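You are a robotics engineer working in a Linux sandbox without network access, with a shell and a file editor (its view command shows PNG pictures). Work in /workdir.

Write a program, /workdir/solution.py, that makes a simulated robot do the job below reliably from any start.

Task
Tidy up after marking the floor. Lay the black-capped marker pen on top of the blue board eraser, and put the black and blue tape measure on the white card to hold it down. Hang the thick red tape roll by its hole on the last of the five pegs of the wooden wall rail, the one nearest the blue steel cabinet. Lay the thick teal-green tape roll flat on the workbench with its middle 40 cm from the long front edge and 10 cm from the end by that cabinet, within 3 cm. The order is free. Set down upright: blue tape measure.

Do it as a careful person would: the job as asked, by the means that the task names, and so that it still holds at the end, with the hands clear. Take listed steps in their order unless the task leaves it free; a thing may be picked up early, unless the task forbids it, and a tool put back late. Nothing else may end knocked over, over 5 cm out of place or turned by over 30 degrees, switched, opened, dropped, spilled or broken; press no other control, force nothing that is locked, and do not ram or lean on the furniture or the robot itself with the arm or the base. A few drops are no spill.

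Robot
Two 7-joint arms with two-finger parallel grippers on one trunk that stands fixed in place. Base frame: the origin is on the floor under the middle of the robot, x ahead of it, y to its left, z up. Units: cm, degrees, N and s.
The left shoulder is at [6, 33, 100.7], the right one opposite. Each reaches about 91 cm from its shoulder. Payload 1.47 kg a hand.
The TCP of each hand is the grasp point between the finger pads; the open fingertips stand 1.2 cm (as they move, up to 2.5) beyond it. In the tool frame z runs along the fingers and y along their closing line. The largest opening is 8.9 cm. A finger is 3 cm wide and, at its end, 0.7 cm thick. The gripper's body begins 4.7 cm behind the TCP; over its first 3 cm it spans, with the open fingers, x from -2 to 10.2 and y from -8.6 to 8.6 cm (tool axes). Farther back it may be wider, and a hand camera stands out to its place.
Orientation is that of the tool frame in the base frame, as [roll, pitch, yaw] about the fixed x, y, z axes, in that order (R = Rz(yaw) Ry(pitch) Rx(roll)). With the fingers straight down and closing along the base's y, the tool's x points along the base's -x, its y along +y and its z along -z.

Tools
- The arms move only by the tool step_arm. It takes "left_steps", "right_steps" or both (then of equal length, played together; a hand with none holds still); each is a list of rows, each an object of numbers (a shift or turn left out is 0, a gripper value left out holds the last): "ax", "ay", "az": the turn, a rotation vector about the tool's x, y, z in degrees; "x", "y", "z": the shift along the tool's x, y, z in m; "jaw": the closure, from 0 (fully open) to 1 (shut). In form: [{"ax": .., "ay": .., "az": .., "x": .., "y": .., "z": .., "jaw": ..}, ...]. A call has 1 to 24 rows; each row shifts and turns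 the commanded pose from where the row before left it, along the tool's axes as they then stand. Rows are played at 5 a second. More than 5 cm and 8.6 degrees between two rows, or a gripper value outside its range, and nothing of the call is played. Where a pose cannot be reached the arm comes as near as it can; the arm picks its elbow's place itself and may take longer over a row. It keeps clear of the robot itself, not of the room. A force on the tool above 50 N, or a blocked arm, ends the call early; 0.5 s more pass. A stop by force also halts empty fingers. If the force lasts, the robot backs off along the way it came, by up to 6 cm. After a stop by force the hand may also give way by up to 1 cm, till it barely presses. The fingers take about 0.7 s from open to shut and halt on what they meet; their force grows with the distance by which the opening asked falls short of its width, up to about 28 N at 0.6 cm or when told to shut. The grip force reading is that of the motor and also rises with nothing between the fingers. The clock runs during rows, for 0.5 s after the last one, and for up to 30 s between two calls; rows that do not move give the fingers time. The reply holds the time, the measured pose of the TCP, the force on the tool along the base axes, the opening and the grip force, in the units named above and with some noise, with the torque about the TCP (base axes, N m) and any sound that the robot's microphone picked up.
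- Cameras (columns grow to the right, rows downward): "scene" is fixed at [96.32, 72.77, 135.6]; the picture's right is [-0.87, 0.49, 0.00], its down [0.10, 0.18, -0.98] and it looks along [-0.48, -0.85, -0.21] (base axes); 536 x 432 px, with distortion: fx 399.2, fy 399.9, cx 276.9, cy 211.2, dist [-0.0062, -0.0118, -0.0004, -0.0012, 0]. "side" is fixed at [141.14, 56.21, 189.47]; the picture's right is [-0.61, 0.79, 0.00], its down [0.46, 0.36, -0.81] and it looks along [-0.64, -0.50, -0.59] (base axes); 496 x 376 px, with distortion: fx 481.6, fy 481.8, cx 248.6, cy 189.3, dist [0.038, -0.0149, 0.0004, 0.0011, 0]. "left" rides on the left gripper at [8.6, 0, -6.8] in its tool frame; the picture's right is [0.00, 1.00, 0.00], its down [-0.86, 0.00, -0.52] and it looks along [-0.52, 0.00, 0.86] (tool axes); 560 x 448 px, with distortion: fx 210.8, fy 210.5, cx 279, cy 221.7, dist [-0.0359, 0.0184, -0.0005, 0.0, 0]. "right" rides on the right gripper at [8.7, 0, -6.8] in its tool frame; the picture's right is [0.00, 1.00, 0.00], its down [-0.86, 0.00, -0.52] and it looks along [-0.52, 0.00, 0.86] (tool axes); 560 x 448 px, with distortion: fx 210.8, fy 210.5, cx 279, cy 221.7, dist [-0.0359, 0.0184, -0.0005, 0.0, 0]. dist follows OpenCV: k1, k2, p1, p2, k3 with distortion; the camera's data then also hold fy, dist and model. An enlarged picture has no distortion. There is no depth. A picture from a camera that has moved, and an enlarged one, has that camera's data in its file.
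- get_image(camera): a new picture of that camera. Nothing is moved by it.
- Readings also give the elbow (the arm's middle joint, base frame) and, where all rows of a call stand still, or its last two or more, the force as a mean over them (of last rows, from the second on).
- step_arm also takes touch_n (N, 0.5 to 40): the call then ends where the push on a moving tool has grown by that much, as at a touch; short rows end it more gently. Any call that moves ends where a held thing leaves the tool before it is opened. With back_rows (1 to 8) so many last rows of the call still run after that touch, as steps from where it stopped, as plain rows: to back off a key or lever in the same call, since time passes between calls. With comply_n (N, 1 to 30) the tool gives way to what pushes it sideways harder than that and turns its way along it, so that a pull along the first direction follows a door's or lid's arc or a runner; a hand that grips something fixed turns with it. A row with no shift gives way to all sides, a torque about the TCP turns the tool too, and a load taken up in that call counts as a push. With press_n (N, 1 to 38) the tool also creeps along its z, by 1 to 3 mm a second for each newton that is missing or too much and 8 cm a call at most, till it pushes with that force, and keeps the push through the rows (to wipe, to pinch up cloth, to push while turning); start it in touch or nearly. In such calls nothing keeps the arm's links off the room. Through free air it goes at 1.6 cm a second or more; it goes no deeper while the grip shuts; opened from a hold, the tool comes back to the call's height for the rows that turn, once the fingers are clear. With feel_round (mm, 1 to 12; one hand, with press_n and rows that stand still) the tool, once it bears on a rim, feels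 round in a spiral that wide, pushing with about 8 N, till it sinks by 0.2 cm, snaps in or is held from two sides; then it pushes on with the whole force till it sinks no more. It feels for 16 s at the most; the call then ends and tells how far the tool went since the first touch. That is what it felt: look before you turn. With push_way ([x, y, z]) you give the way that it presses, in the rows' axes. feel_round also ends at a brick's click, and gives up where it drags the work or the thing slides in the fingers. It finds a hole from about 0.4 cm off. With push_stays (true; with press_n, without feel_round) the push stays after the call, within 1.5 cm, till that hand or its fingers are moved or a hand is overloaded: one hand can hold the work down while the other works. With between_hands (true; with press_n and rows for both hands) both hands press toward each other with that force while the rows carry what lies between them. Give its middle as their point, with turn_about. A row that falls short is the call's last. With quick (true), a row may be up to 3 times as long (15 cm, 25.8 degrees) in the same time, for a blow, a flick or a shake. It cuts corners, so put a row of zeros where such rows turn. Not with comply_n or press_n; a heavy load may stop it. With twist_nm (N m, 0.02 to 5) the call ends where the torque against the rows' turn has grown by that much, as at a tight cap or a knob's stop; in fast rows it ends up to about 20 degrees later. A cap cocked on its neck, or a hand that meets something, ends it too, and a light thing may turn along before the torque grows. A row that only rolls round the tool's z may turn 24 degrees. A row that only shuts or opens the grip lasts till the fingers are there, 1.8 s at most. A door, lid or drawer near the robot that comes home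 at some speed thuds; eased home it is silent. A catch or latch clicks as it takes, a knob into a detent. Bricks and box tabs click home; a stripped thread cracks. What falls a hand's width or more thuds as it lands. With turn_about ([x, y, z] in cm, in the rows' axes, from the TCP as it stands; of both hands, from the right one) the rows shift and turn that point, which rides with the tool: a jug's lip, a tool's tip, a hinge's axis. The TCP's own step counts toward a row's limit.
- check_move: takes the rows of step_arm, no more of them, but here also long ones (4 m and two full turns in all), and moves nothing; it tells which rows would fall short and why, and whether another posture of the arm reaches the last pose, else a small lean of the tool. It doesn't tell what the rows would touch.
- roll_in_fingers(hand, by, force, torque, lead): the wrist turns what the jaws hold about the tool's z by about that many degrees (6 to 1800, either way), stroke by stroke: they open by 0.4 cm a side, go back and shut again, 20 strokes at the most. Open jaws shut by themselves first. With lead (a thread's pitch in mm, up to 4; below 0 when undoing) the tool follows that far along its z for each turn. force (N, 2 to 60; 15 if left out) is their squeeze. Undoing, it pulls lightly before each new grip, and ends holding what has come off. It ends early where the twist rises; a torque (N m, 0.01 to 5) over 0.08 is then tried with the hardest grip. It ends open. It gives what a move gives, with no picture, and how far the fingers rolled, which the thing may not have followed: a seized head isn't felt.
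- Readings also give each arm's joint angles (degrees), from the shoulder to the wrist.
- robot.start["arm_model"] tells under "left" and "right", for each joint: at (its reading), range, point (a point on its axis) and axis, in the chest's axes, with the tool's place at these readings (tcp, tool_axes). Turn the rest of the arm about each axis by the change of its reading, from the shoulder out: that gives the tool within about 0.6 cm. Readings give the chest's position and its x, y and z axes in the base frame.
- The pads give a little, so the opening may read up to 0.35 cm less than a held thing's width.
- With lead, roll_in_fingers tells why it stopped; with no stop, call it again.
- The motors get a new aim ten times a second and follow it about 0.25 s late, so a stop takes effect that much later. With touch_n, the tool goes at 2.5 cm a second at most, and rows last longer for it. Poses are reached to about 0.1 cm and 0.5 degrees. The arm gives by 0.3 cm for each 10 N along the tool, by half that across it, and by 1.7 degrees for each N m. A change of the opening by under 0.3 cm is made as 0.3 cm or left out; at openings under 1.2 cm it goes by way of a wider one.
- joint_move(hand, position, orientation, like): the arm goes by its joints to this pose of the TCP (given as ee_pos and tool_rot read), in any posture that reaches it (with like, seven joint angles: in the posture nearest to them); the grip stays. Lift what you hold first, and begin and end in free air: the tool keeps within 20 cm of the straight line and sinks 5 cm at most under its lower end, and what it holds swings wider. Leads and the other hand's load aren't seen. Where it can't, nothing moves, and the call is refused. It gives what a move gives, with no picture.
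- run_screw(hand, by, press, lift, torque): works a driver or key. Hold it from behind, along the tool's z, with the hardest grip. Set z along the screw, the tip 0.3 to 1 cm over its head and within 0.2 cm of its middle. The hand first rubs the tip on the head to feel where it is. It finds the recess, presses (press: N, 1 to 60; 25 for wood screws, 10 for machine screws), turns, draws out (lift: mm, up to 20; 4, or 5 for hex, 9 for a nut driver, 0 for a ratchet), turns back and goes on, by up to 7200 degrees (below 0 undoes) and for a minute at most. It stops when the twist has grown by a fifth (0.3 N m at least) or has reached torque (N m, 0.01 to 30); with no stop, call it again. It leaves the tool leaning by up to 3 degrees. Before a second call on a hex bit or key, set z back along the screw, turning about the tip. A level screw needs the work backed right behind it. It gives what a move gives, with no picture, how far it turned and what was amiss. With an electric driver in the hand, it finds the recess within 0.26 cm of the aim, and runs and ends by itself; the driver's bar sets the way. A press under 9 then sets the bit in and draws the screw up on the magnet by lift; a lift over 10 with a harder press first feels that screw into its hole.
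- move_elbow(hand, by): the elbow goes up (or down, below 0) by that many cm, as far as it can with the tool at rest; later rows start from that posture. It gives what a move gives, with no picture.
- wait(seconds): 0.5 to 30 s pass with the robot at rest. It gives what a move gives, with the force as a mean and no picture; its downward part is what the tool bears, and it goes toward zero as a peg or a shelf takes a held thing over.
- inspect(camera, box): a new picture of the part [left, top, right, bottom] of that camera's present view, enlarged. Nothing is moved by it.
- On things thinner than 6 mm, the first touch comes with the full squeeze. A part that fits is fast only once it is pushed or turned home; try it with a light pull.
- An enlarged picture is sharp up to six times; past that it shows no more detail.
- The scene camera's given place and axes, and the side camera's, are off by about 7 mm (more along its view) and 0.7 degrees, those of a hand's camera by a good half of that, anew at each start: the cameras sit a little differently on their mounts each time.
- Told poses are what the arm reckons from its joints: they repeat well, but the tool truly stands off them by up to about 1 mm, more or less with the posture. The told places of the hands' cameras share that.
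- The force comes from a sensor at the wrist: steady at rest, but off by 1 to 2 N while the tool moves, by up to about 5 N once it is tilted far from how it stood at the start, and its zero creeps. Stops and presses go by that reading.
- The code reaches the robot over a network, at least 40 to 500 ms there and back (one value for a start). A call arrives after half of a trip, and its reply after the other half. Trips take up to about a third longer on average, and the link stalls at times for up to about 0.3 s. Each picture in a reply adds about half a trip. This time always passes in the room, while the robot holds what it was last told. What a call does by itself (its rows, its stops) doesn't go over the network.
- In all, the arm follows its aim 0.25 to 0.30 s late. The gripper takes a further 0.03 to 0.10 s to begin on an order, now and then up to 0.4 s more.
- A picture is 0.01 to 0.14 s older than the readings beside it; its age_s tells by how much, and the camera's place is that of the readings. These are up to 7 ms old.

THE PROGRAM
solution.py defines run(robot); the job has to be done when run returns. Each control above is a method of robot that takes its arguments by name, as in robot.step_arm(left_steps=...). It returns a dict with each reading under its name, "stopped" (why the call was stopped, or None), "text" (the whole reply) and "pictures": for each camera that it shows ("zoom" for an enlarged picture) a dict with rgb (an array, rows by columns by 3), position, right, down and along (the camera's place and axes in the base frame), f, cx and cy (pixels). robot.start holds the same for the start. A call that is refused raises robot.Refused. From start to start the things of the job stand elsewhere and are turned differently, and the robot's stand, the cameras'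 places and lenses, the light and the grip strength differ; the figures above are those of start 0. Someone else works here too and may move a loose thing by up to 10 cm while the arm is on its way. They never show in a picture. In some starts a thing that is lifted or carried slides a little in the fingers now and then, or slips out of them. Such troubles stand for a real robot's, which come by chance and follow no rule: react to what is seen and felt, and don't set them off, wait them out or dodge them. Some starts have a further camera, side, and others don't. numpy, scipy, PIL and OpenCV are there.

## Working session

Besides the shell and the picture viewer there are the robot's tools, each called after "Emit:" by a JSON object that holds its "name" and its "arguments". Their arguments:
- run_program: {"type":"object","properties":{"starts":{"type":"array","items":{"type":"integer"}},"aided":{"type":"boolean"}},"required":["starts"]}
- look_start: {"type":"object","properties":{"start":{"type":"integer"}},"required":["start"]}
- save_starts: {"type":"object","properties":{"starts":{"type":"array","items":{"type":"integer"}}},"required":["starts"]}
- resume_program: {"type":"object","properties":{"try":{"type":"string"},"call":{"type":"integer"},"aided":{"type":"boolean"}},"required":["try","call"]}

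Start 0 reads:
time_s: 0.0
left_ee_pos: [32.69, 33.0, 122.95]
left_tool_rot: [-180.0, 0.0, -180.0]
left_ft_force: [0.0, 0.0, 0.0]
left_wrist_torque: [0.0, 0.0, 0.0]
left_opening: 8.88
left_gripper_force: 0.1
left_joint angles: [74.7, -45.7, -31.7, 98.2, -25.8, 120.2, -142.3]
left_elbow: [4.01, 50.9, 124.4]
right_ee_pos: [27.16, -17.0, 137.62]
right_tool_rot: [-180.0, 0.1, 180.0]
right_ft_force: [0.0, 0.0, 0.0]
right_wrist_torque: [0.0, 0.0, 0.0]
right_opening: 8.88
right_gripper_force: 0.0
right_joint angles: [41.2, -0.4, -4.0, 36.5, -0.1, 143.9, -142.8]
right_elbow: [9.99, -30.03, 130.0]
chest position: [-0.01, -0.0, 100.71]
chest axes: [[1.0, 0.0, 0.0], [0.0, 1.0, 0.0], [0.0, 0.0, 1.0]]
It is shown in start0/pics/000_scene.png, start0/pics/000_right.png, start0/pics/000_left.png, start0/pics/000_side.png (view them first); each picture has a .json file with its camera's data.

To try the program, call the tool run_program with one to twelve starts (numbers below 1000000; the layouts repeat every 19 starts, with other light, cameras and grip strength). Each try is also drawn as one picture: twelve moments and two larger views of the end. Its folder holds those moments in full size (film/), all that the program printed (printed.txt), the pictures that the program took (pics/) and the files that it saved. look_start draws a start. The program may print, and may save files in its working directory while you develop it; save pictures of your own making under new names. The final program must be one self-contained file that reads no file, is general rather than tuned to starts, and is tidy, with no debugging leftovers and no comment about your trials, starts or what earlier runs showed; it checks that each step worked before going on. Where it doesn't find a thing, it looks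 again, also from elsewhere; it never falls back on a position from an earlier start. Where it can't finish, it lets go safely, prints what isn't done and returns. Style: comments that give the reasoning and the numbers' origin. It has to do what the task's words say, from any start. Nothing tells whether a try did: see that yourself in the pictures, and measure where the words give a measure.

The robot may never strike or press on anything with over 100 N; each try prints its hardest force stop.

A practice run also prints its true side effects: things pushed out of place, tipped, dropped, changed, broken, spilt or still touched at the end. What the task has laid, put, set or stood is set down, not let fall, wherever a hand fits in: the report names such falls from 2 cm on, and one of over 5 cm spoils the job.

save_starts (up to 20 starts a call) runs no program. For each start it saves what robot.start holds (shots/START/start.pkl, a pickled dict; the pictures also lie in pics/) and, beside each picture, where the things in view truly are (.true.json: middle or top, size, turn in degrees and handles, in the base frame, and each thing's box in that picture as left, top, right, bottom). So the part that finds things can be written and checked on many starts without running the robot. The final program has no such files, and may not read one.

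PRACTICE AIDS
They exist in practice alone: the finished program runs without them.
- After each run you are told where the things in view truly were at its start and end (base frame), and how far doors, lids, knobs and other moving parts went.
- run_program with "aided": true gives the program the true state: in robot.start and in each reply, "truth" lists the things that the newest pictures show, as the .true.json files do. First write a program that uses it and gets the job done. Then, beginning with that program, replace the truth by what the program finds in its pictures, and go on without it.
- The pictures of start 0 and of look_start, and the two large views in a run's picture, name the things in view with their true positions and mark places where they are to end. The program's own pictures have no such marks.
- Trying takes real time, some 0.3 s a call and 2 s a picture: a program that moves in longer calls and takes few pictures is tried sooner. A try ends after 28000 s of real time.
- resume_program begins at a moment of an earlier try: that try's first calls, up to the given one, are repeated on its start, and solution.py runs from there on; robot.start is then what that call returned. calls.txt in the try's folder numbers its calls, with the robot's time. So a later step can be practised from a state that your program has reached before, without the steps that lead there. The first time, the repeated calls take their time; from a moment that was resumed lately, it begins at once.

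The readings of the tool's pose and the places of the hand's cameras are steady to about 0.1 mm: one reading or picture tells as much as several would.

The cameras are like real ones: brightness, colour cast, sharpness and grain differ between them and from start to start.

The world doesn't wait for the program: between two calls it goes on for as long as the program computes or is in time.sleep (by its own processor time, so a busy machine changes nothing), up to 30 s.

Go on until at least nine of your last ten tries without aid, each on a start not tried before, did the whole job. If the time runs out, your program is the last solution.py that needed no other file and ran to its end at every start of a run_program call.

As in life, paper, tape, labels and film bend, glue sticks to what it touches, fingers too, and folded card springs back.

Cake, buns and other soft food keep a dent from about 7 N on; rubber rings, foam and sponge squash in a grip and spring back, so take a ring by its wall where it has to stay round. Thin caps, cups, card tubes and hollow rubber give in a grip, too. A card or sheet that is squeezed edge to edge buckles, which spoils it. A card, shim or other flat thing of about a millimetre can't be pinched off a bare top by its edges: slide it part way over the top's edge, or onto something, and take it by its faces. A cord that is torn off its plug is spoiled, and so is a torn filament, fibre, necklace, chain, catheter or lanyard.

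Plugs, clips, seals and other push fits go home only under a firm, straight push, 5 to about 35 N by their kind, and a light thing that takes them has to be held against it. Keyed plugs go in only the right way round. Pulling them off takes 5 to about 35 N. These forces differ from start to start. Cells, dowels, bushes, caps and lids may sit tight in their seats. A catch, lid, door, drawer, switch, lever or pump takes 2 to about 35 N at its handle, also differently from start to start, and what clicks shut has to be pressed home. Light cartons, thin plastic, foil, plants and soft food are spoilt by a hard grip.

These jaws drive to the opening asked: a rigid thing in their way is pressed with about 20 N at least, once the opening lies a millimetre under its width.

```bash
cd /workdir; ls -laR . | head -50; cat start0/pics/*.json; nproc; free -g; python3 -c "import numpy, scipy, cv2, PIL, sys; print(sys.version, numpy.__version__, scipy.__version__, cv2.__version__)"; pip list 2>/dev/null
```

```text
.:
total 16
drwxr-xr-x  4 agent agent 4096 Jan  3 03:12 .
drwxr-xr-x 22 root  root  4096 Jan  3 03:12 ..
drwxr-xr-x  2 agent agent 4096 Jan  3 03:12 pics
drwxr-xr-x  3 agent agent 4096 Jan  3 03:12 start0

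./pics:
total 8
drwxr-xr-x 2 agent agent 4096 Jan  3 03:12 .
drwxr-xr-x 4 agent agent 4096 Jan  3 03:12 ..

./start0:
total 12
drwxr-xr-x 3 agent agent 4096 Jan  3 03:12 .
drwxr-xr-x 4 agent agent 4096 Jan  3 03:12 ..
drwxr-xr-x 2 agent agent 4096 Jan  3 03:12 pics

./start0/pics:
total 1364
drwxr-xr-x 2 agent agent   4096 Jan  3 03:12 .
drwxr-xr-x 3 agent agent   4096 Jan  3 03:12 ..
-rw-r--r-- 1 agent agent    268 Jan  1  1970 000_left.json
-rw-r--r-- 1 agent agent 339151 Jan  1  1970 000_left.png
-rw-r--r-- 1 agent agent    268 Jan  1  1970 000_right.json
-rw-r--r-- 1 agent agent 381984 Jan  1  1970 000_right.png
-rw-r--r-- 1 agent agent    274 Jan  1  1970 000_scene.json
-rw-r--r-- 1 agent agent 342454 Jan  1  1970 000_scene.png
-rw-r--r-- 1 agent agent    271 Jan  1  1970 000_side.json
-rw-r--r-- 1 agent agent 302316 Jan  1  1970 000_side.png
{"position": [24.16, 32.86, 129.67], "right": [0.0009, 1.0, -0.0014], "down": [0.8555, -0.0, 0.5178], "along": [0.5178, -0.0016, -0.8555], "f": 210.8, "cx": 279.0, "cy": 221.7, "fy": 210.5, "dist": [-0.0359, 0.0184, -0.0005, 0.0, 0], "model": "radial", "age_s": 0.054}{"position": [18.44, -16.95, 144.55], "right": [0.0008, 1.0, -0.0014], "down": [0.8551, 0.0, 0.5184], "along": [0.5184, -0.0017, -0.8551], "f": 210.8, "cx": 279.0, "cy": 221.7, "fy": 210.5, "dist": [-0.0359, 0.0184, -0.0005, 0.0, 0], "model": "radial", "age_s": 0.047}{"position": [96.32, 72.77, 135.6], "right": [-0.8712, 0.4909, 0.0], "down": [0.1029, 0.1826, -0.9778], "along": [-0.48, -0.8519, -0.2096], "f": 399.2, "cx": 276.9, "cy": 211.2, "fy": 399.9, "dist": [-0.0062, -0.0118, -0.0004, -0.0012, 0], "model": "radial", "age_s": 0.087}{"position": [141.14, 56.21, 189.47], "right": [-0.6114, 0.7913, 0.0], "down": [0.4633, 0.358, -0.8107], "along": [-0.6415, -0.4957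, -0.5855], "f": 481.6, "cx": 248.6, "cy": 189.3, "fy": 481.8, "dist": [0.038, -0.0149, 0.0004, 0.0011, 0], "model": "radial", "age_s": 0.1}2
               total        used        free      shared  buff/cache   available
Mem:               3           0           3           0           0           3
Swap:              0           0           0
3.13.15 (main, Aug  5 2026, 12:25:43) [GCC 15.3.0] 2.3.5 1.16.1 4.12.0
```

View /workdir/start0/pics/000_scene.png

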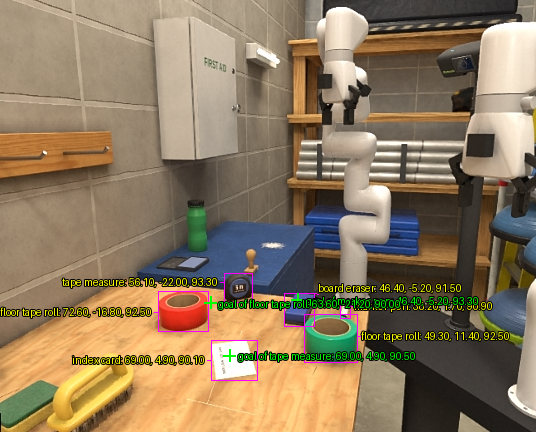

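View /workdir/start0/pics/000_side.png

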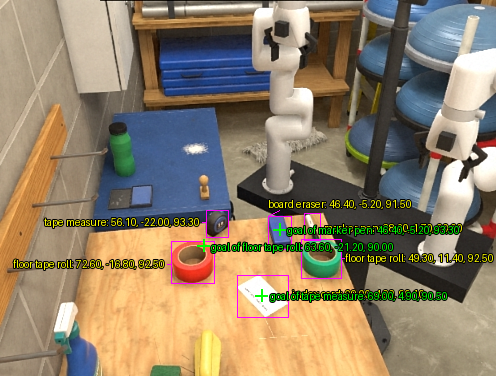

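View /workdir/start0/pics/000_left.png

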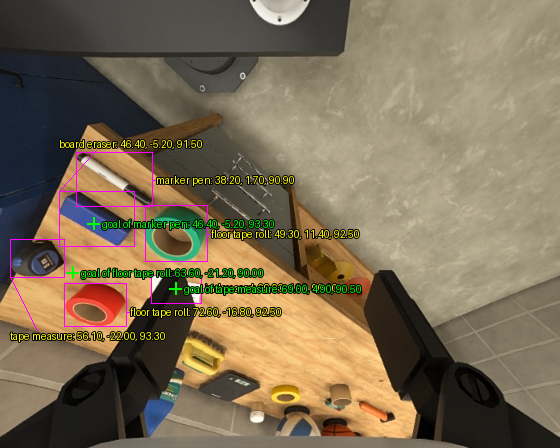

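View /workdir/start0/pics/000_right.png

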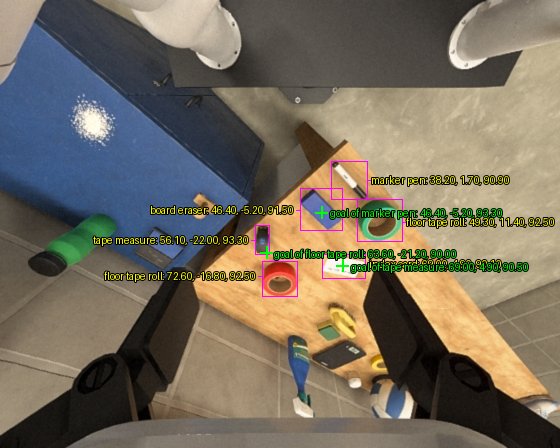

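Emit:
{"name": "save_starts", "arguments": {"starts": [0,1,2,3,4,5,6,7,8,9,10,11,12,13,14,15,16,17,18]}}

```text
shots/0: start.pkl, pics/000_scene.true.json, pics/000_right.true.json, pics/000_left.true.json, pics/000_side.true.json
shots/1: start.pkl, pics/000_scene.true.json, pics/000_right.true.json, pics/000_left.true.json, pics/000_side.true.json
shots/2: start.pkl, pics/000_scene.true.json, pics/000_right.true.json, pics/000_left.true.json, pics/000_side.true.json
shots/3: start.pkl, pics/000_scene.true.json, pics/000_right.true.json, pics/000_left.true.json, pics/000_side.true.json
shots/4: start.pkl, pics/000_scene.true.json, pics/000_right.true.json, pics/000_left.true.json, pics/000_side.true.json
shots/5: start.pkl, pics/000_scene.true.json, pics/000_right.true.json, pics/000_left.true.json, pics/000_side.true.json
shots/6: start.pkl, pics/000_scene.true.json, pics/000_right.true.json, pics/000_left.true.json, pics/000_side.true.json
shots/7: start.pkl, pics/000_scene.true.json, pics/000_right.true.json, pics/000_left.true.json, pics/000_side.true.json
shots/8: start.pkl, pics/000_scene.true.json, pics/000_right.true.json, pics/000_left.true.json, pics/000_side.true.json
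shots/9: start.pkl, pics/000_scene.true.json, pics/000_right.true.json, pics/000_left.true.json, pics/000_side.true.json
shots/10: start.pkl, pics/000_scene.true.json, pics/000_right.true.json, pics/000_left.true.json, pics/000_side.true.json
shots/11: start.pkl, pics/000_scene.true.json, pics/000_right.true.json, pics/000_left.true.json, pics/000_side.true.json
shots/12: start.pkl, pics/000_scene.true.json, pics/000_right.true.json, pics/000_left.true.json, pics/000_side.true.json
shots/13: start.pkl, pics/000_scene.true.json, pics/000_right.true.json, pics/000_left.true.json, pics/000_side.true.json
shots/14: start.pkl, pics/000_scene.true.json, pics/000_right.true.json, pics/000_left.true.json, pics/000_side.true.json
shots/15: start.pkl, pics/000_scene.true.json, pics/000_right.true.json, pics/000_left.true.json, pics/000_side.true.json
shots/16: start.pkl, pics/000_scene.true.json, pics/000_right.true.json, pics/000_left.true.json, pics/000_side.true.json
shots/17: start.pkl, pics/000_scene.true.json, pics/000_right.true.json, pics/000_left.true.json, pics/000_side.true.json
shots/18: start.pkl, pics/000_scene.true.json, pics/000_right.true.json, pics/000_left.true.json, pics/000_side.true.json
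```

```bash
cd /workdir; ls shots/0 shots/0/pics; cat shots/0/pics/*.true.json; python3 -c "
import pickle,numpy as np
d=pickle.load(open('shots/0/start.pkl','rb'))
for k,v in d.items():
    if k=='pictures':
        for c,p in v.items(): print(c,{a:(b.shape if a=='rgb' else b) for a,b in p.items()})
    else: print(k,':',v)
"
```

```text
shots/0:
pics
start.pkl

shots/0/pics:
000_left.json
000_left.png
000_left.true.json
000_right.json
000_right.png
000_right.true.json
000_scene.json
000_scene.png
000_scene.true.json
000_side.json
000_side.png
000_side.true.json
{"time_s": 0.0, "things": [{"name": "marker pen", "centre": [38.2, 1.7, 90.9], "size": [13.5, 2.0, 1.8], "yaw": 46.0, "tilt": 0, "foot_top_z": [90.0, 91.8], "box": [76, 152, 152, 206]}, {"name": "board eraser", "centre": [46.4, -5.2, 91.5], "size": [5.2, 12.2, 3.0], "yaw": 135.0, "tilt": 0, "foot_top_z": [90.0, 93.0], "box": [59, 191, 134, 246]}, {"name": "tape measure", "centre": [56.1, -22.0, 93.3], "size": [7.2, 3.2, 6.7], "yaw": 176.0, "tilt": 1, "foot_top_z": [90.0, 96.7], "box": [10, 239, 64, 277]}, {"name": "index card", "centre": [69.0, 4.9, 90.1], "size": [12.7, 7.6, 0.2], "yaw": -106.0, "tilt": 0, "foot_top_z": [90.0, 90.2], "box": [151, 275, 201, 303]}, {"name": "floor tape roll", "centre": [72.6, -16.8, 92.5], "size": [11.6, 11.6, 5.0], "yaw": -172.0, "tilt": 0, "foot_top_z": [90.0, 95.0], "box": [64, 283, 126, 326]}, {"name": "fifth tape peg", "top": [89.4, -32.9, 130.6], "size": [0.8, 11.0], "yaw": -135.0}, {"name": "floor tape roll", "centre": [49.3, 11.4, 92.5], "size": [11.0, 11.0, 5.0], "yaw": 128.0, "tilt": 0, "foot_top_z": [90.0, 95.0], "box": [145, 205, 207, 261]}, {"name": "workbench top", "top": [143.2, 44.2, 90.0], "size": [49.4, 221.0], "yaw": 135.0}]}{"time_s": 0.0, "things": [{"name":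 "marker pen", "centre": [38.2, 1.7, 90.9], "size": [13.5, 2.0, 1.8], "yaw": 46.0, "tilt": 0, "foot_top_z": [90.0, 91.8], "box": [331, 161, 367, 199]}, {"name": "board eraser", "centre": [46.4, -5.2, 91.5], "size": [5.2, 12.2, 3.0], "yaw": 135.0, "tilt": 0, "foot_top_z": [90.0, 93.0], "box": [300, 188, 342, 230]}, {"name": "tape measure", "centre": [56.1, -22.0, 93.3], "size": [7.2, 3.2, 6.7], "yaw": 176.0, "tilt": 1, "foot_top_z": [90.0, 96.7], "box": [255, 225, 269, 254]}, {"name": "index card", "centre": [69.0, 4.9, 90.1], "size": [12.7, 7.6, 0.2], "yaw": -106.0, "tilt": 0, "foot_top_z": [90.0, 90.2], "box": [322, 254, 365, 278]}, {"name": "floor tape roll", "centre": [72.6, -16.8, 92.5], "size": [11.6, 11.6, 5.0], "yaw": -172.0, "tilt": 0, "foot_top_z": [90.0, 95.0], "box": [262, 261, 297, 296]}, {"name": "fifth tape peg", "top": [89.4, -32.9, 130.6], "size": [0.8, 11.0], "yaw": -135.0}, {"name": "floor tape roll", "centre": [49.3, 11.4, 92.5], "size": [11.0, 11.0, 5.0], "yaw": 128.0, "tilt": 0, "foot_top_z": [90.0, 95.0], "box": [357, 199, 402, 241]}, {"name": "workbench top", "top": [143.2, 44.2, 90.0], "size": [49.4, 221.0], "yaw": 135.0}]}{"time_s": 0.0, "things": [{"name": "marker pen", "centre": [38.2, 1.7, 90.9], "size": [13.5, 2.0, 1.8], "yaw": 46.0, "tilt": 0, "foot_top_z": [90.0, 91.8], "box": [340, 299, 350, 318]}, {"name": "board eraser", "centre": [46.4, -5.2, 91.5], "size": [5.2, 12.2, 3.0], "yaw": 135.0, "tilt": 0, "foot_top_z": [90.0, 93.0], "box": [284, 293, 314, 326]}, {"name": "tape measure", "centre": [56.1, -22.0, 93.3], "size": [7.2, 3.2, 6.7], "yaw": 176.0, "tilt": 1, "foot_top_z": [90.0, 96.7], "box": [224, 273, 252, 302]}, {"name": "index card", "centre": [69.0, 4.9, 90.1], "size": [12.7, 7.6, 0.2], "yaw": -106.0, "tilt": 0, "foot_top_z": [90.0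, 90.2], "box": [211, 340, 257, 380]}, {"name": "floor tape roll", "centre": [72.6, -16.8, 92.5], "size": [11.6, 11.6, 5.0], "yaw": -172.0, "tilt": 0, "foot_top_z": [90.0, 95.0], "box": [158, 291, 208, 331]}, {"name": "fifth tape peg", "top": [89.4, -32.9, 130.6], "size": [0.8, 11.0], "yaw": -135.0}, {"name": "floor tape roll", "centre": [49.3, 11.4, 92.5], "size": [11.0, 11.0, 5.0], "yaw": 128.0, "tilt": 0, "foot_top_z": [90.0, 95.0], "box": [304, 314, 357, 362]}, {"name": "workbench top", "top": [143.2, 44.2, 90.0], "size": [49.4, 221.0], "yaw": 135.0}]}{"time_s": 0.0, "things": [{"name": "marker pen", "centre": [38.2, 1.7, 90.9], "size": [13.5, 2.0, 1.8], "yaw": 46.0, "tilt": 0, "foot_top_z": [90.0, 91.8], "box": [304, 213, 320, 240]}, {"name": "board eraser", "centre": [46.4, -5.2, 91.5], "size": [5.2, 12.2, 3.0], "yaw": 135.0, "tilt": 0, "foot_top_z": [90.0, 93.0], "box": [268, 216, 291, 249]}, {"name": "tape measure", "centre": [56.1, -22.0, 93.3], "size": [7.2, 3.2, 6.7], "yaw": 176.0, "tilt": 1, "foot_top_z": [90.0, 96.7], "box": [206, 210, 228, 237]}, {"name": "index card", "centre": [69.0, 4.9, 90.1], "size": [12.7, 7.6, 0.2], "yaw": -106.0, "tilt": 0, "foot_top_z": [90.0, 90.2], "box": [237, 275, 288, 317]}, {"name": "floor tape roll", "centre": [72.6, -16.8, 92.5], "size": [11.6, 11.6, 5.0], "yaw": -172.0, "tilt": 0, "foot_top_z": [90.0, 95.0], "box": [171, 241, 214, 283]}, {"name": "fifth tape peg", "top": [89.4, -32.9, 130.6], "size": [0.8, 11.0], "yaw": -135.0}, {"name": "floor tape roll", "centre": [49.3, 11.4, 92.5], "size": [11.0, 11.0, 5.0], "yaw": 128.0, "tilt": 0, "foot_top_z": [90.0, 95.0], "box": [301, 239, 341, 278]}, {"name": "workbench top", "top": [143.2, 44.2, 90.0], "size": [49.4, 221.0], "yaw": 135.0}]}stopped : None
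text : time_s: 0.0
left_ee_pos: [32.69, 33.0, 122.95]
left_tool_rot: [-180.0, 0.0, -180.0]
left_ft_force: [0.0, 0.0, 0.0]
left_wrist_torque: [0.0, 0.0, 0.0]
left_opening: 8.88
left_gripper_force: 0.1
left_joint angles: [74.7, -45.7, -31.7, 98.2, -25.8, 120.2, -142.3]
left_elbow: [4.01, 50.9, 124.4]
right_ee_pos: [27.16, -17.0, 137.62]
right_tool_rot: [-180.0, 0.1, 180.0]
right_ft_force: [0.0, 0.0, 0.0]
right_wrist_torque: [0.0, 0.0, 0.0]
right_opening: 8.88
right_gripper_force: 0.0
right_joint angles: [41.2, -0.4, -4.0, 36.5, -0.1, 143.9, -142.8]
right_elbow: [9.99, -30.03, 130.0]
chest position: [-0.01, -0.0, 100.71]
chest axes: [[1.0, 0.0, 0.0], [0.0, 1.0, 0.0], [0.0, 0.0, 1.0]]
time_s : 0.0
left_ee_pos : [32.69, 33.0, 122.95]
left_tool_rot : [-180.0, 0.0, -180.0]
left_ft_force : [0.0, 0.0, 0.0]
left_wrist_torque : [0.0, 0.0, 0.0]
left_opening : 8.88
left_gripper_force : 0.1
left_joint angles : [74.7, -45.7, -31.7, 98.2, -25.8, 120.2, -142.3]
left_elbow : [4.01, 50.9, 124.4]
right_ee_pos : [27.16, -17.0, 137.62]
right_tool_rot : [-180.0, 0.1, 180.0]
right_ft_force : [0.0, 0.0, 0.0]
right_wrist_torque : [0.0, 0.0, 0.0]
right_opening : 8.88
right_gripper_force : 0.0
right_joint angles : [41.2, -0.4, -4.0, 36.5, -0.1, 143.9, -142.8]
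right_elbow : [9.99, -30.03, 130.0]
chest position : [-0.01, -0.0, 100.71]
chest axes : [[1.0, 0.0, 0.0], [0.0, 1.0, 0.0], [0.0, 0.0, 1.0]]
scene {'position': array([ 96.32,  72.77, 135.6 ]), 'right': array([-0.8712,  0.4909,  0.    ]), 'down': array([ 0.1029,  0.1826, -0.9778]), 'along': array([-0.48  , -0.8519, -0.2096]), 'f': 399.2, 'cx': 276.9, 'cy': 211.2, 'fy': 399.9, 'dist': array([-0.0062, -0.0118, -0.0004, -0.0012,  0.    ]), 'model': 'radial', 'age_s': 0.087, 'rgb': (432, 536, 3)}
right {'position': array([ 18.44, -16.95, 144.55]), 'right': array([ 8.0e-04,  1.0e+00, -1.4e-03]), 'down': array([0.8551, 0.    , 0.5184]), 'along': array([ 0.5184, -0.0017, -0.8551]), 'f': 210.8, 'cx': 279.0, 'cy': 221.7, 'fy': 210.5, 'dist': array([-0.0359,  0.0184, -0.0005,  0.    ,  0.    ]), 'model': 'radial', 'age_s': 0.047, 'rgb': (448, 560, 3)}
left {'position': array([ 24.16,  32.86, 129.67]), 'right': array([ 9.0e-04,  1.0e+00, -1.4e-03]), 'down': array([ 0.8555, -0.    ,  0.5178]), 'along': array([ 0.5178, -0.0016, -0.8555]), 'f': 210.8, 'cx': 279.0, 'cy': 221.7, 'fy': 210.5, 'dist': array([-0.0359,  0.0184, -0.0005,  0.    ,  0.    ]), 'model': 'radial', 'age_s': 0.054, 'rgb': (448, 560, 3)}
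side {'position': array([141.14,  56.21, 189.47]), 'right': array([-0.6114,  0.7913,  0.    ]), 'down': array([ 0.4633,  0.358 , -0.8107]), 'along': array([-0.6415, -0.4957, -0.5855]), 'f': 481.6, 'cx': 248.6, 'cy': 189.3, 'fy': 481.8, 'dist': array([ 0.038 , -0.0149,  0.0004,  0.0011,  0.    ]), 'model': 'radial', 'age_s': 0.1, 'rgb': (376, 496, 3)}
arm_model : {'left': {'at': [74.73, -45.66, -31.74, 98.18, -25.81, 120.16, -142.34], 'range': [[-175.0, 175.0], [-116.0, 118.0], [-175.0, 175.0], [-3.0, 181.0], [-175.0, 175.0], [-95.0, 178.0], [-175.0, 175.0]], 'point': [[6.0, 33.0, 0.0], [6.0, 33.0, 0.0], [0.48, 53.21, 20.48], [3.97, 50.93, 23.67], [26.68, 37.64, 46.92], [26.68, 37.64, 46.92], [32.7, 32.99, 37.22]], 'axis': [[0.0, 0.0, -1.0], [0.9647, 0.2634, 0.0], [0.1884, -0.6899, -0.699], [0.7236, 0.5787, -0.3762], [-0.6841, 0.5286, -0.5026], [0.6113, 0.7914, 0.0003], [-0.0003, -0.0001, 1.0]], 'slides': [False, False, False, False, False, False, False], 'tcp': [32.7, 33.0, 22.24], 'tool_axes': [[-1.0, 0.0004, -0.0003], [0.0004, 1.0, 0.0001], [0.0003, 0.0001, -1.0]]}, 'right': {'at': [41.24, -0.44, -3.95, 36.48, -0.14, 143.91, -142.82], 'range': [[-175.0, 175.0], [-116.0, 118.0], [-175.0, 175.0], [-3.0, 181.0], [-175.0, 175.0], [-95.0, 178.0], [-175.0, 175.0]], 'point': [[6.0, -33.0, 0.0], [6.0, -33.0, 0.0], [5.83, -33.15, 29.3], [10.01, -29.97, 29.34], [21.06, -21.57, 61.6], [21.06, -21.57, 61.6], [27.13, -16.98, 51.9]], 'axis': [[0.0, 0.0, 1.0], [-0.6592, 0.752, 0.0], [-0.0058, -0.0051, 1.0], [-0.6058, 0.7956, 0.0005], [0.4683, 0.356, 0.8087], [-0.6042, 0.7968, -0.0009], [0.0013, -0.0002, -1.0]], 'slides': [False, False, False, False, False, False, False], 'tcp': [27.15, -16.99, 36.92], 'tool_axes': [[-1.0, 0.0002, -0.0013], [0.0002, 1.0, -0.0002], [0.0013, -0.0002, -1.0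]]}}
```

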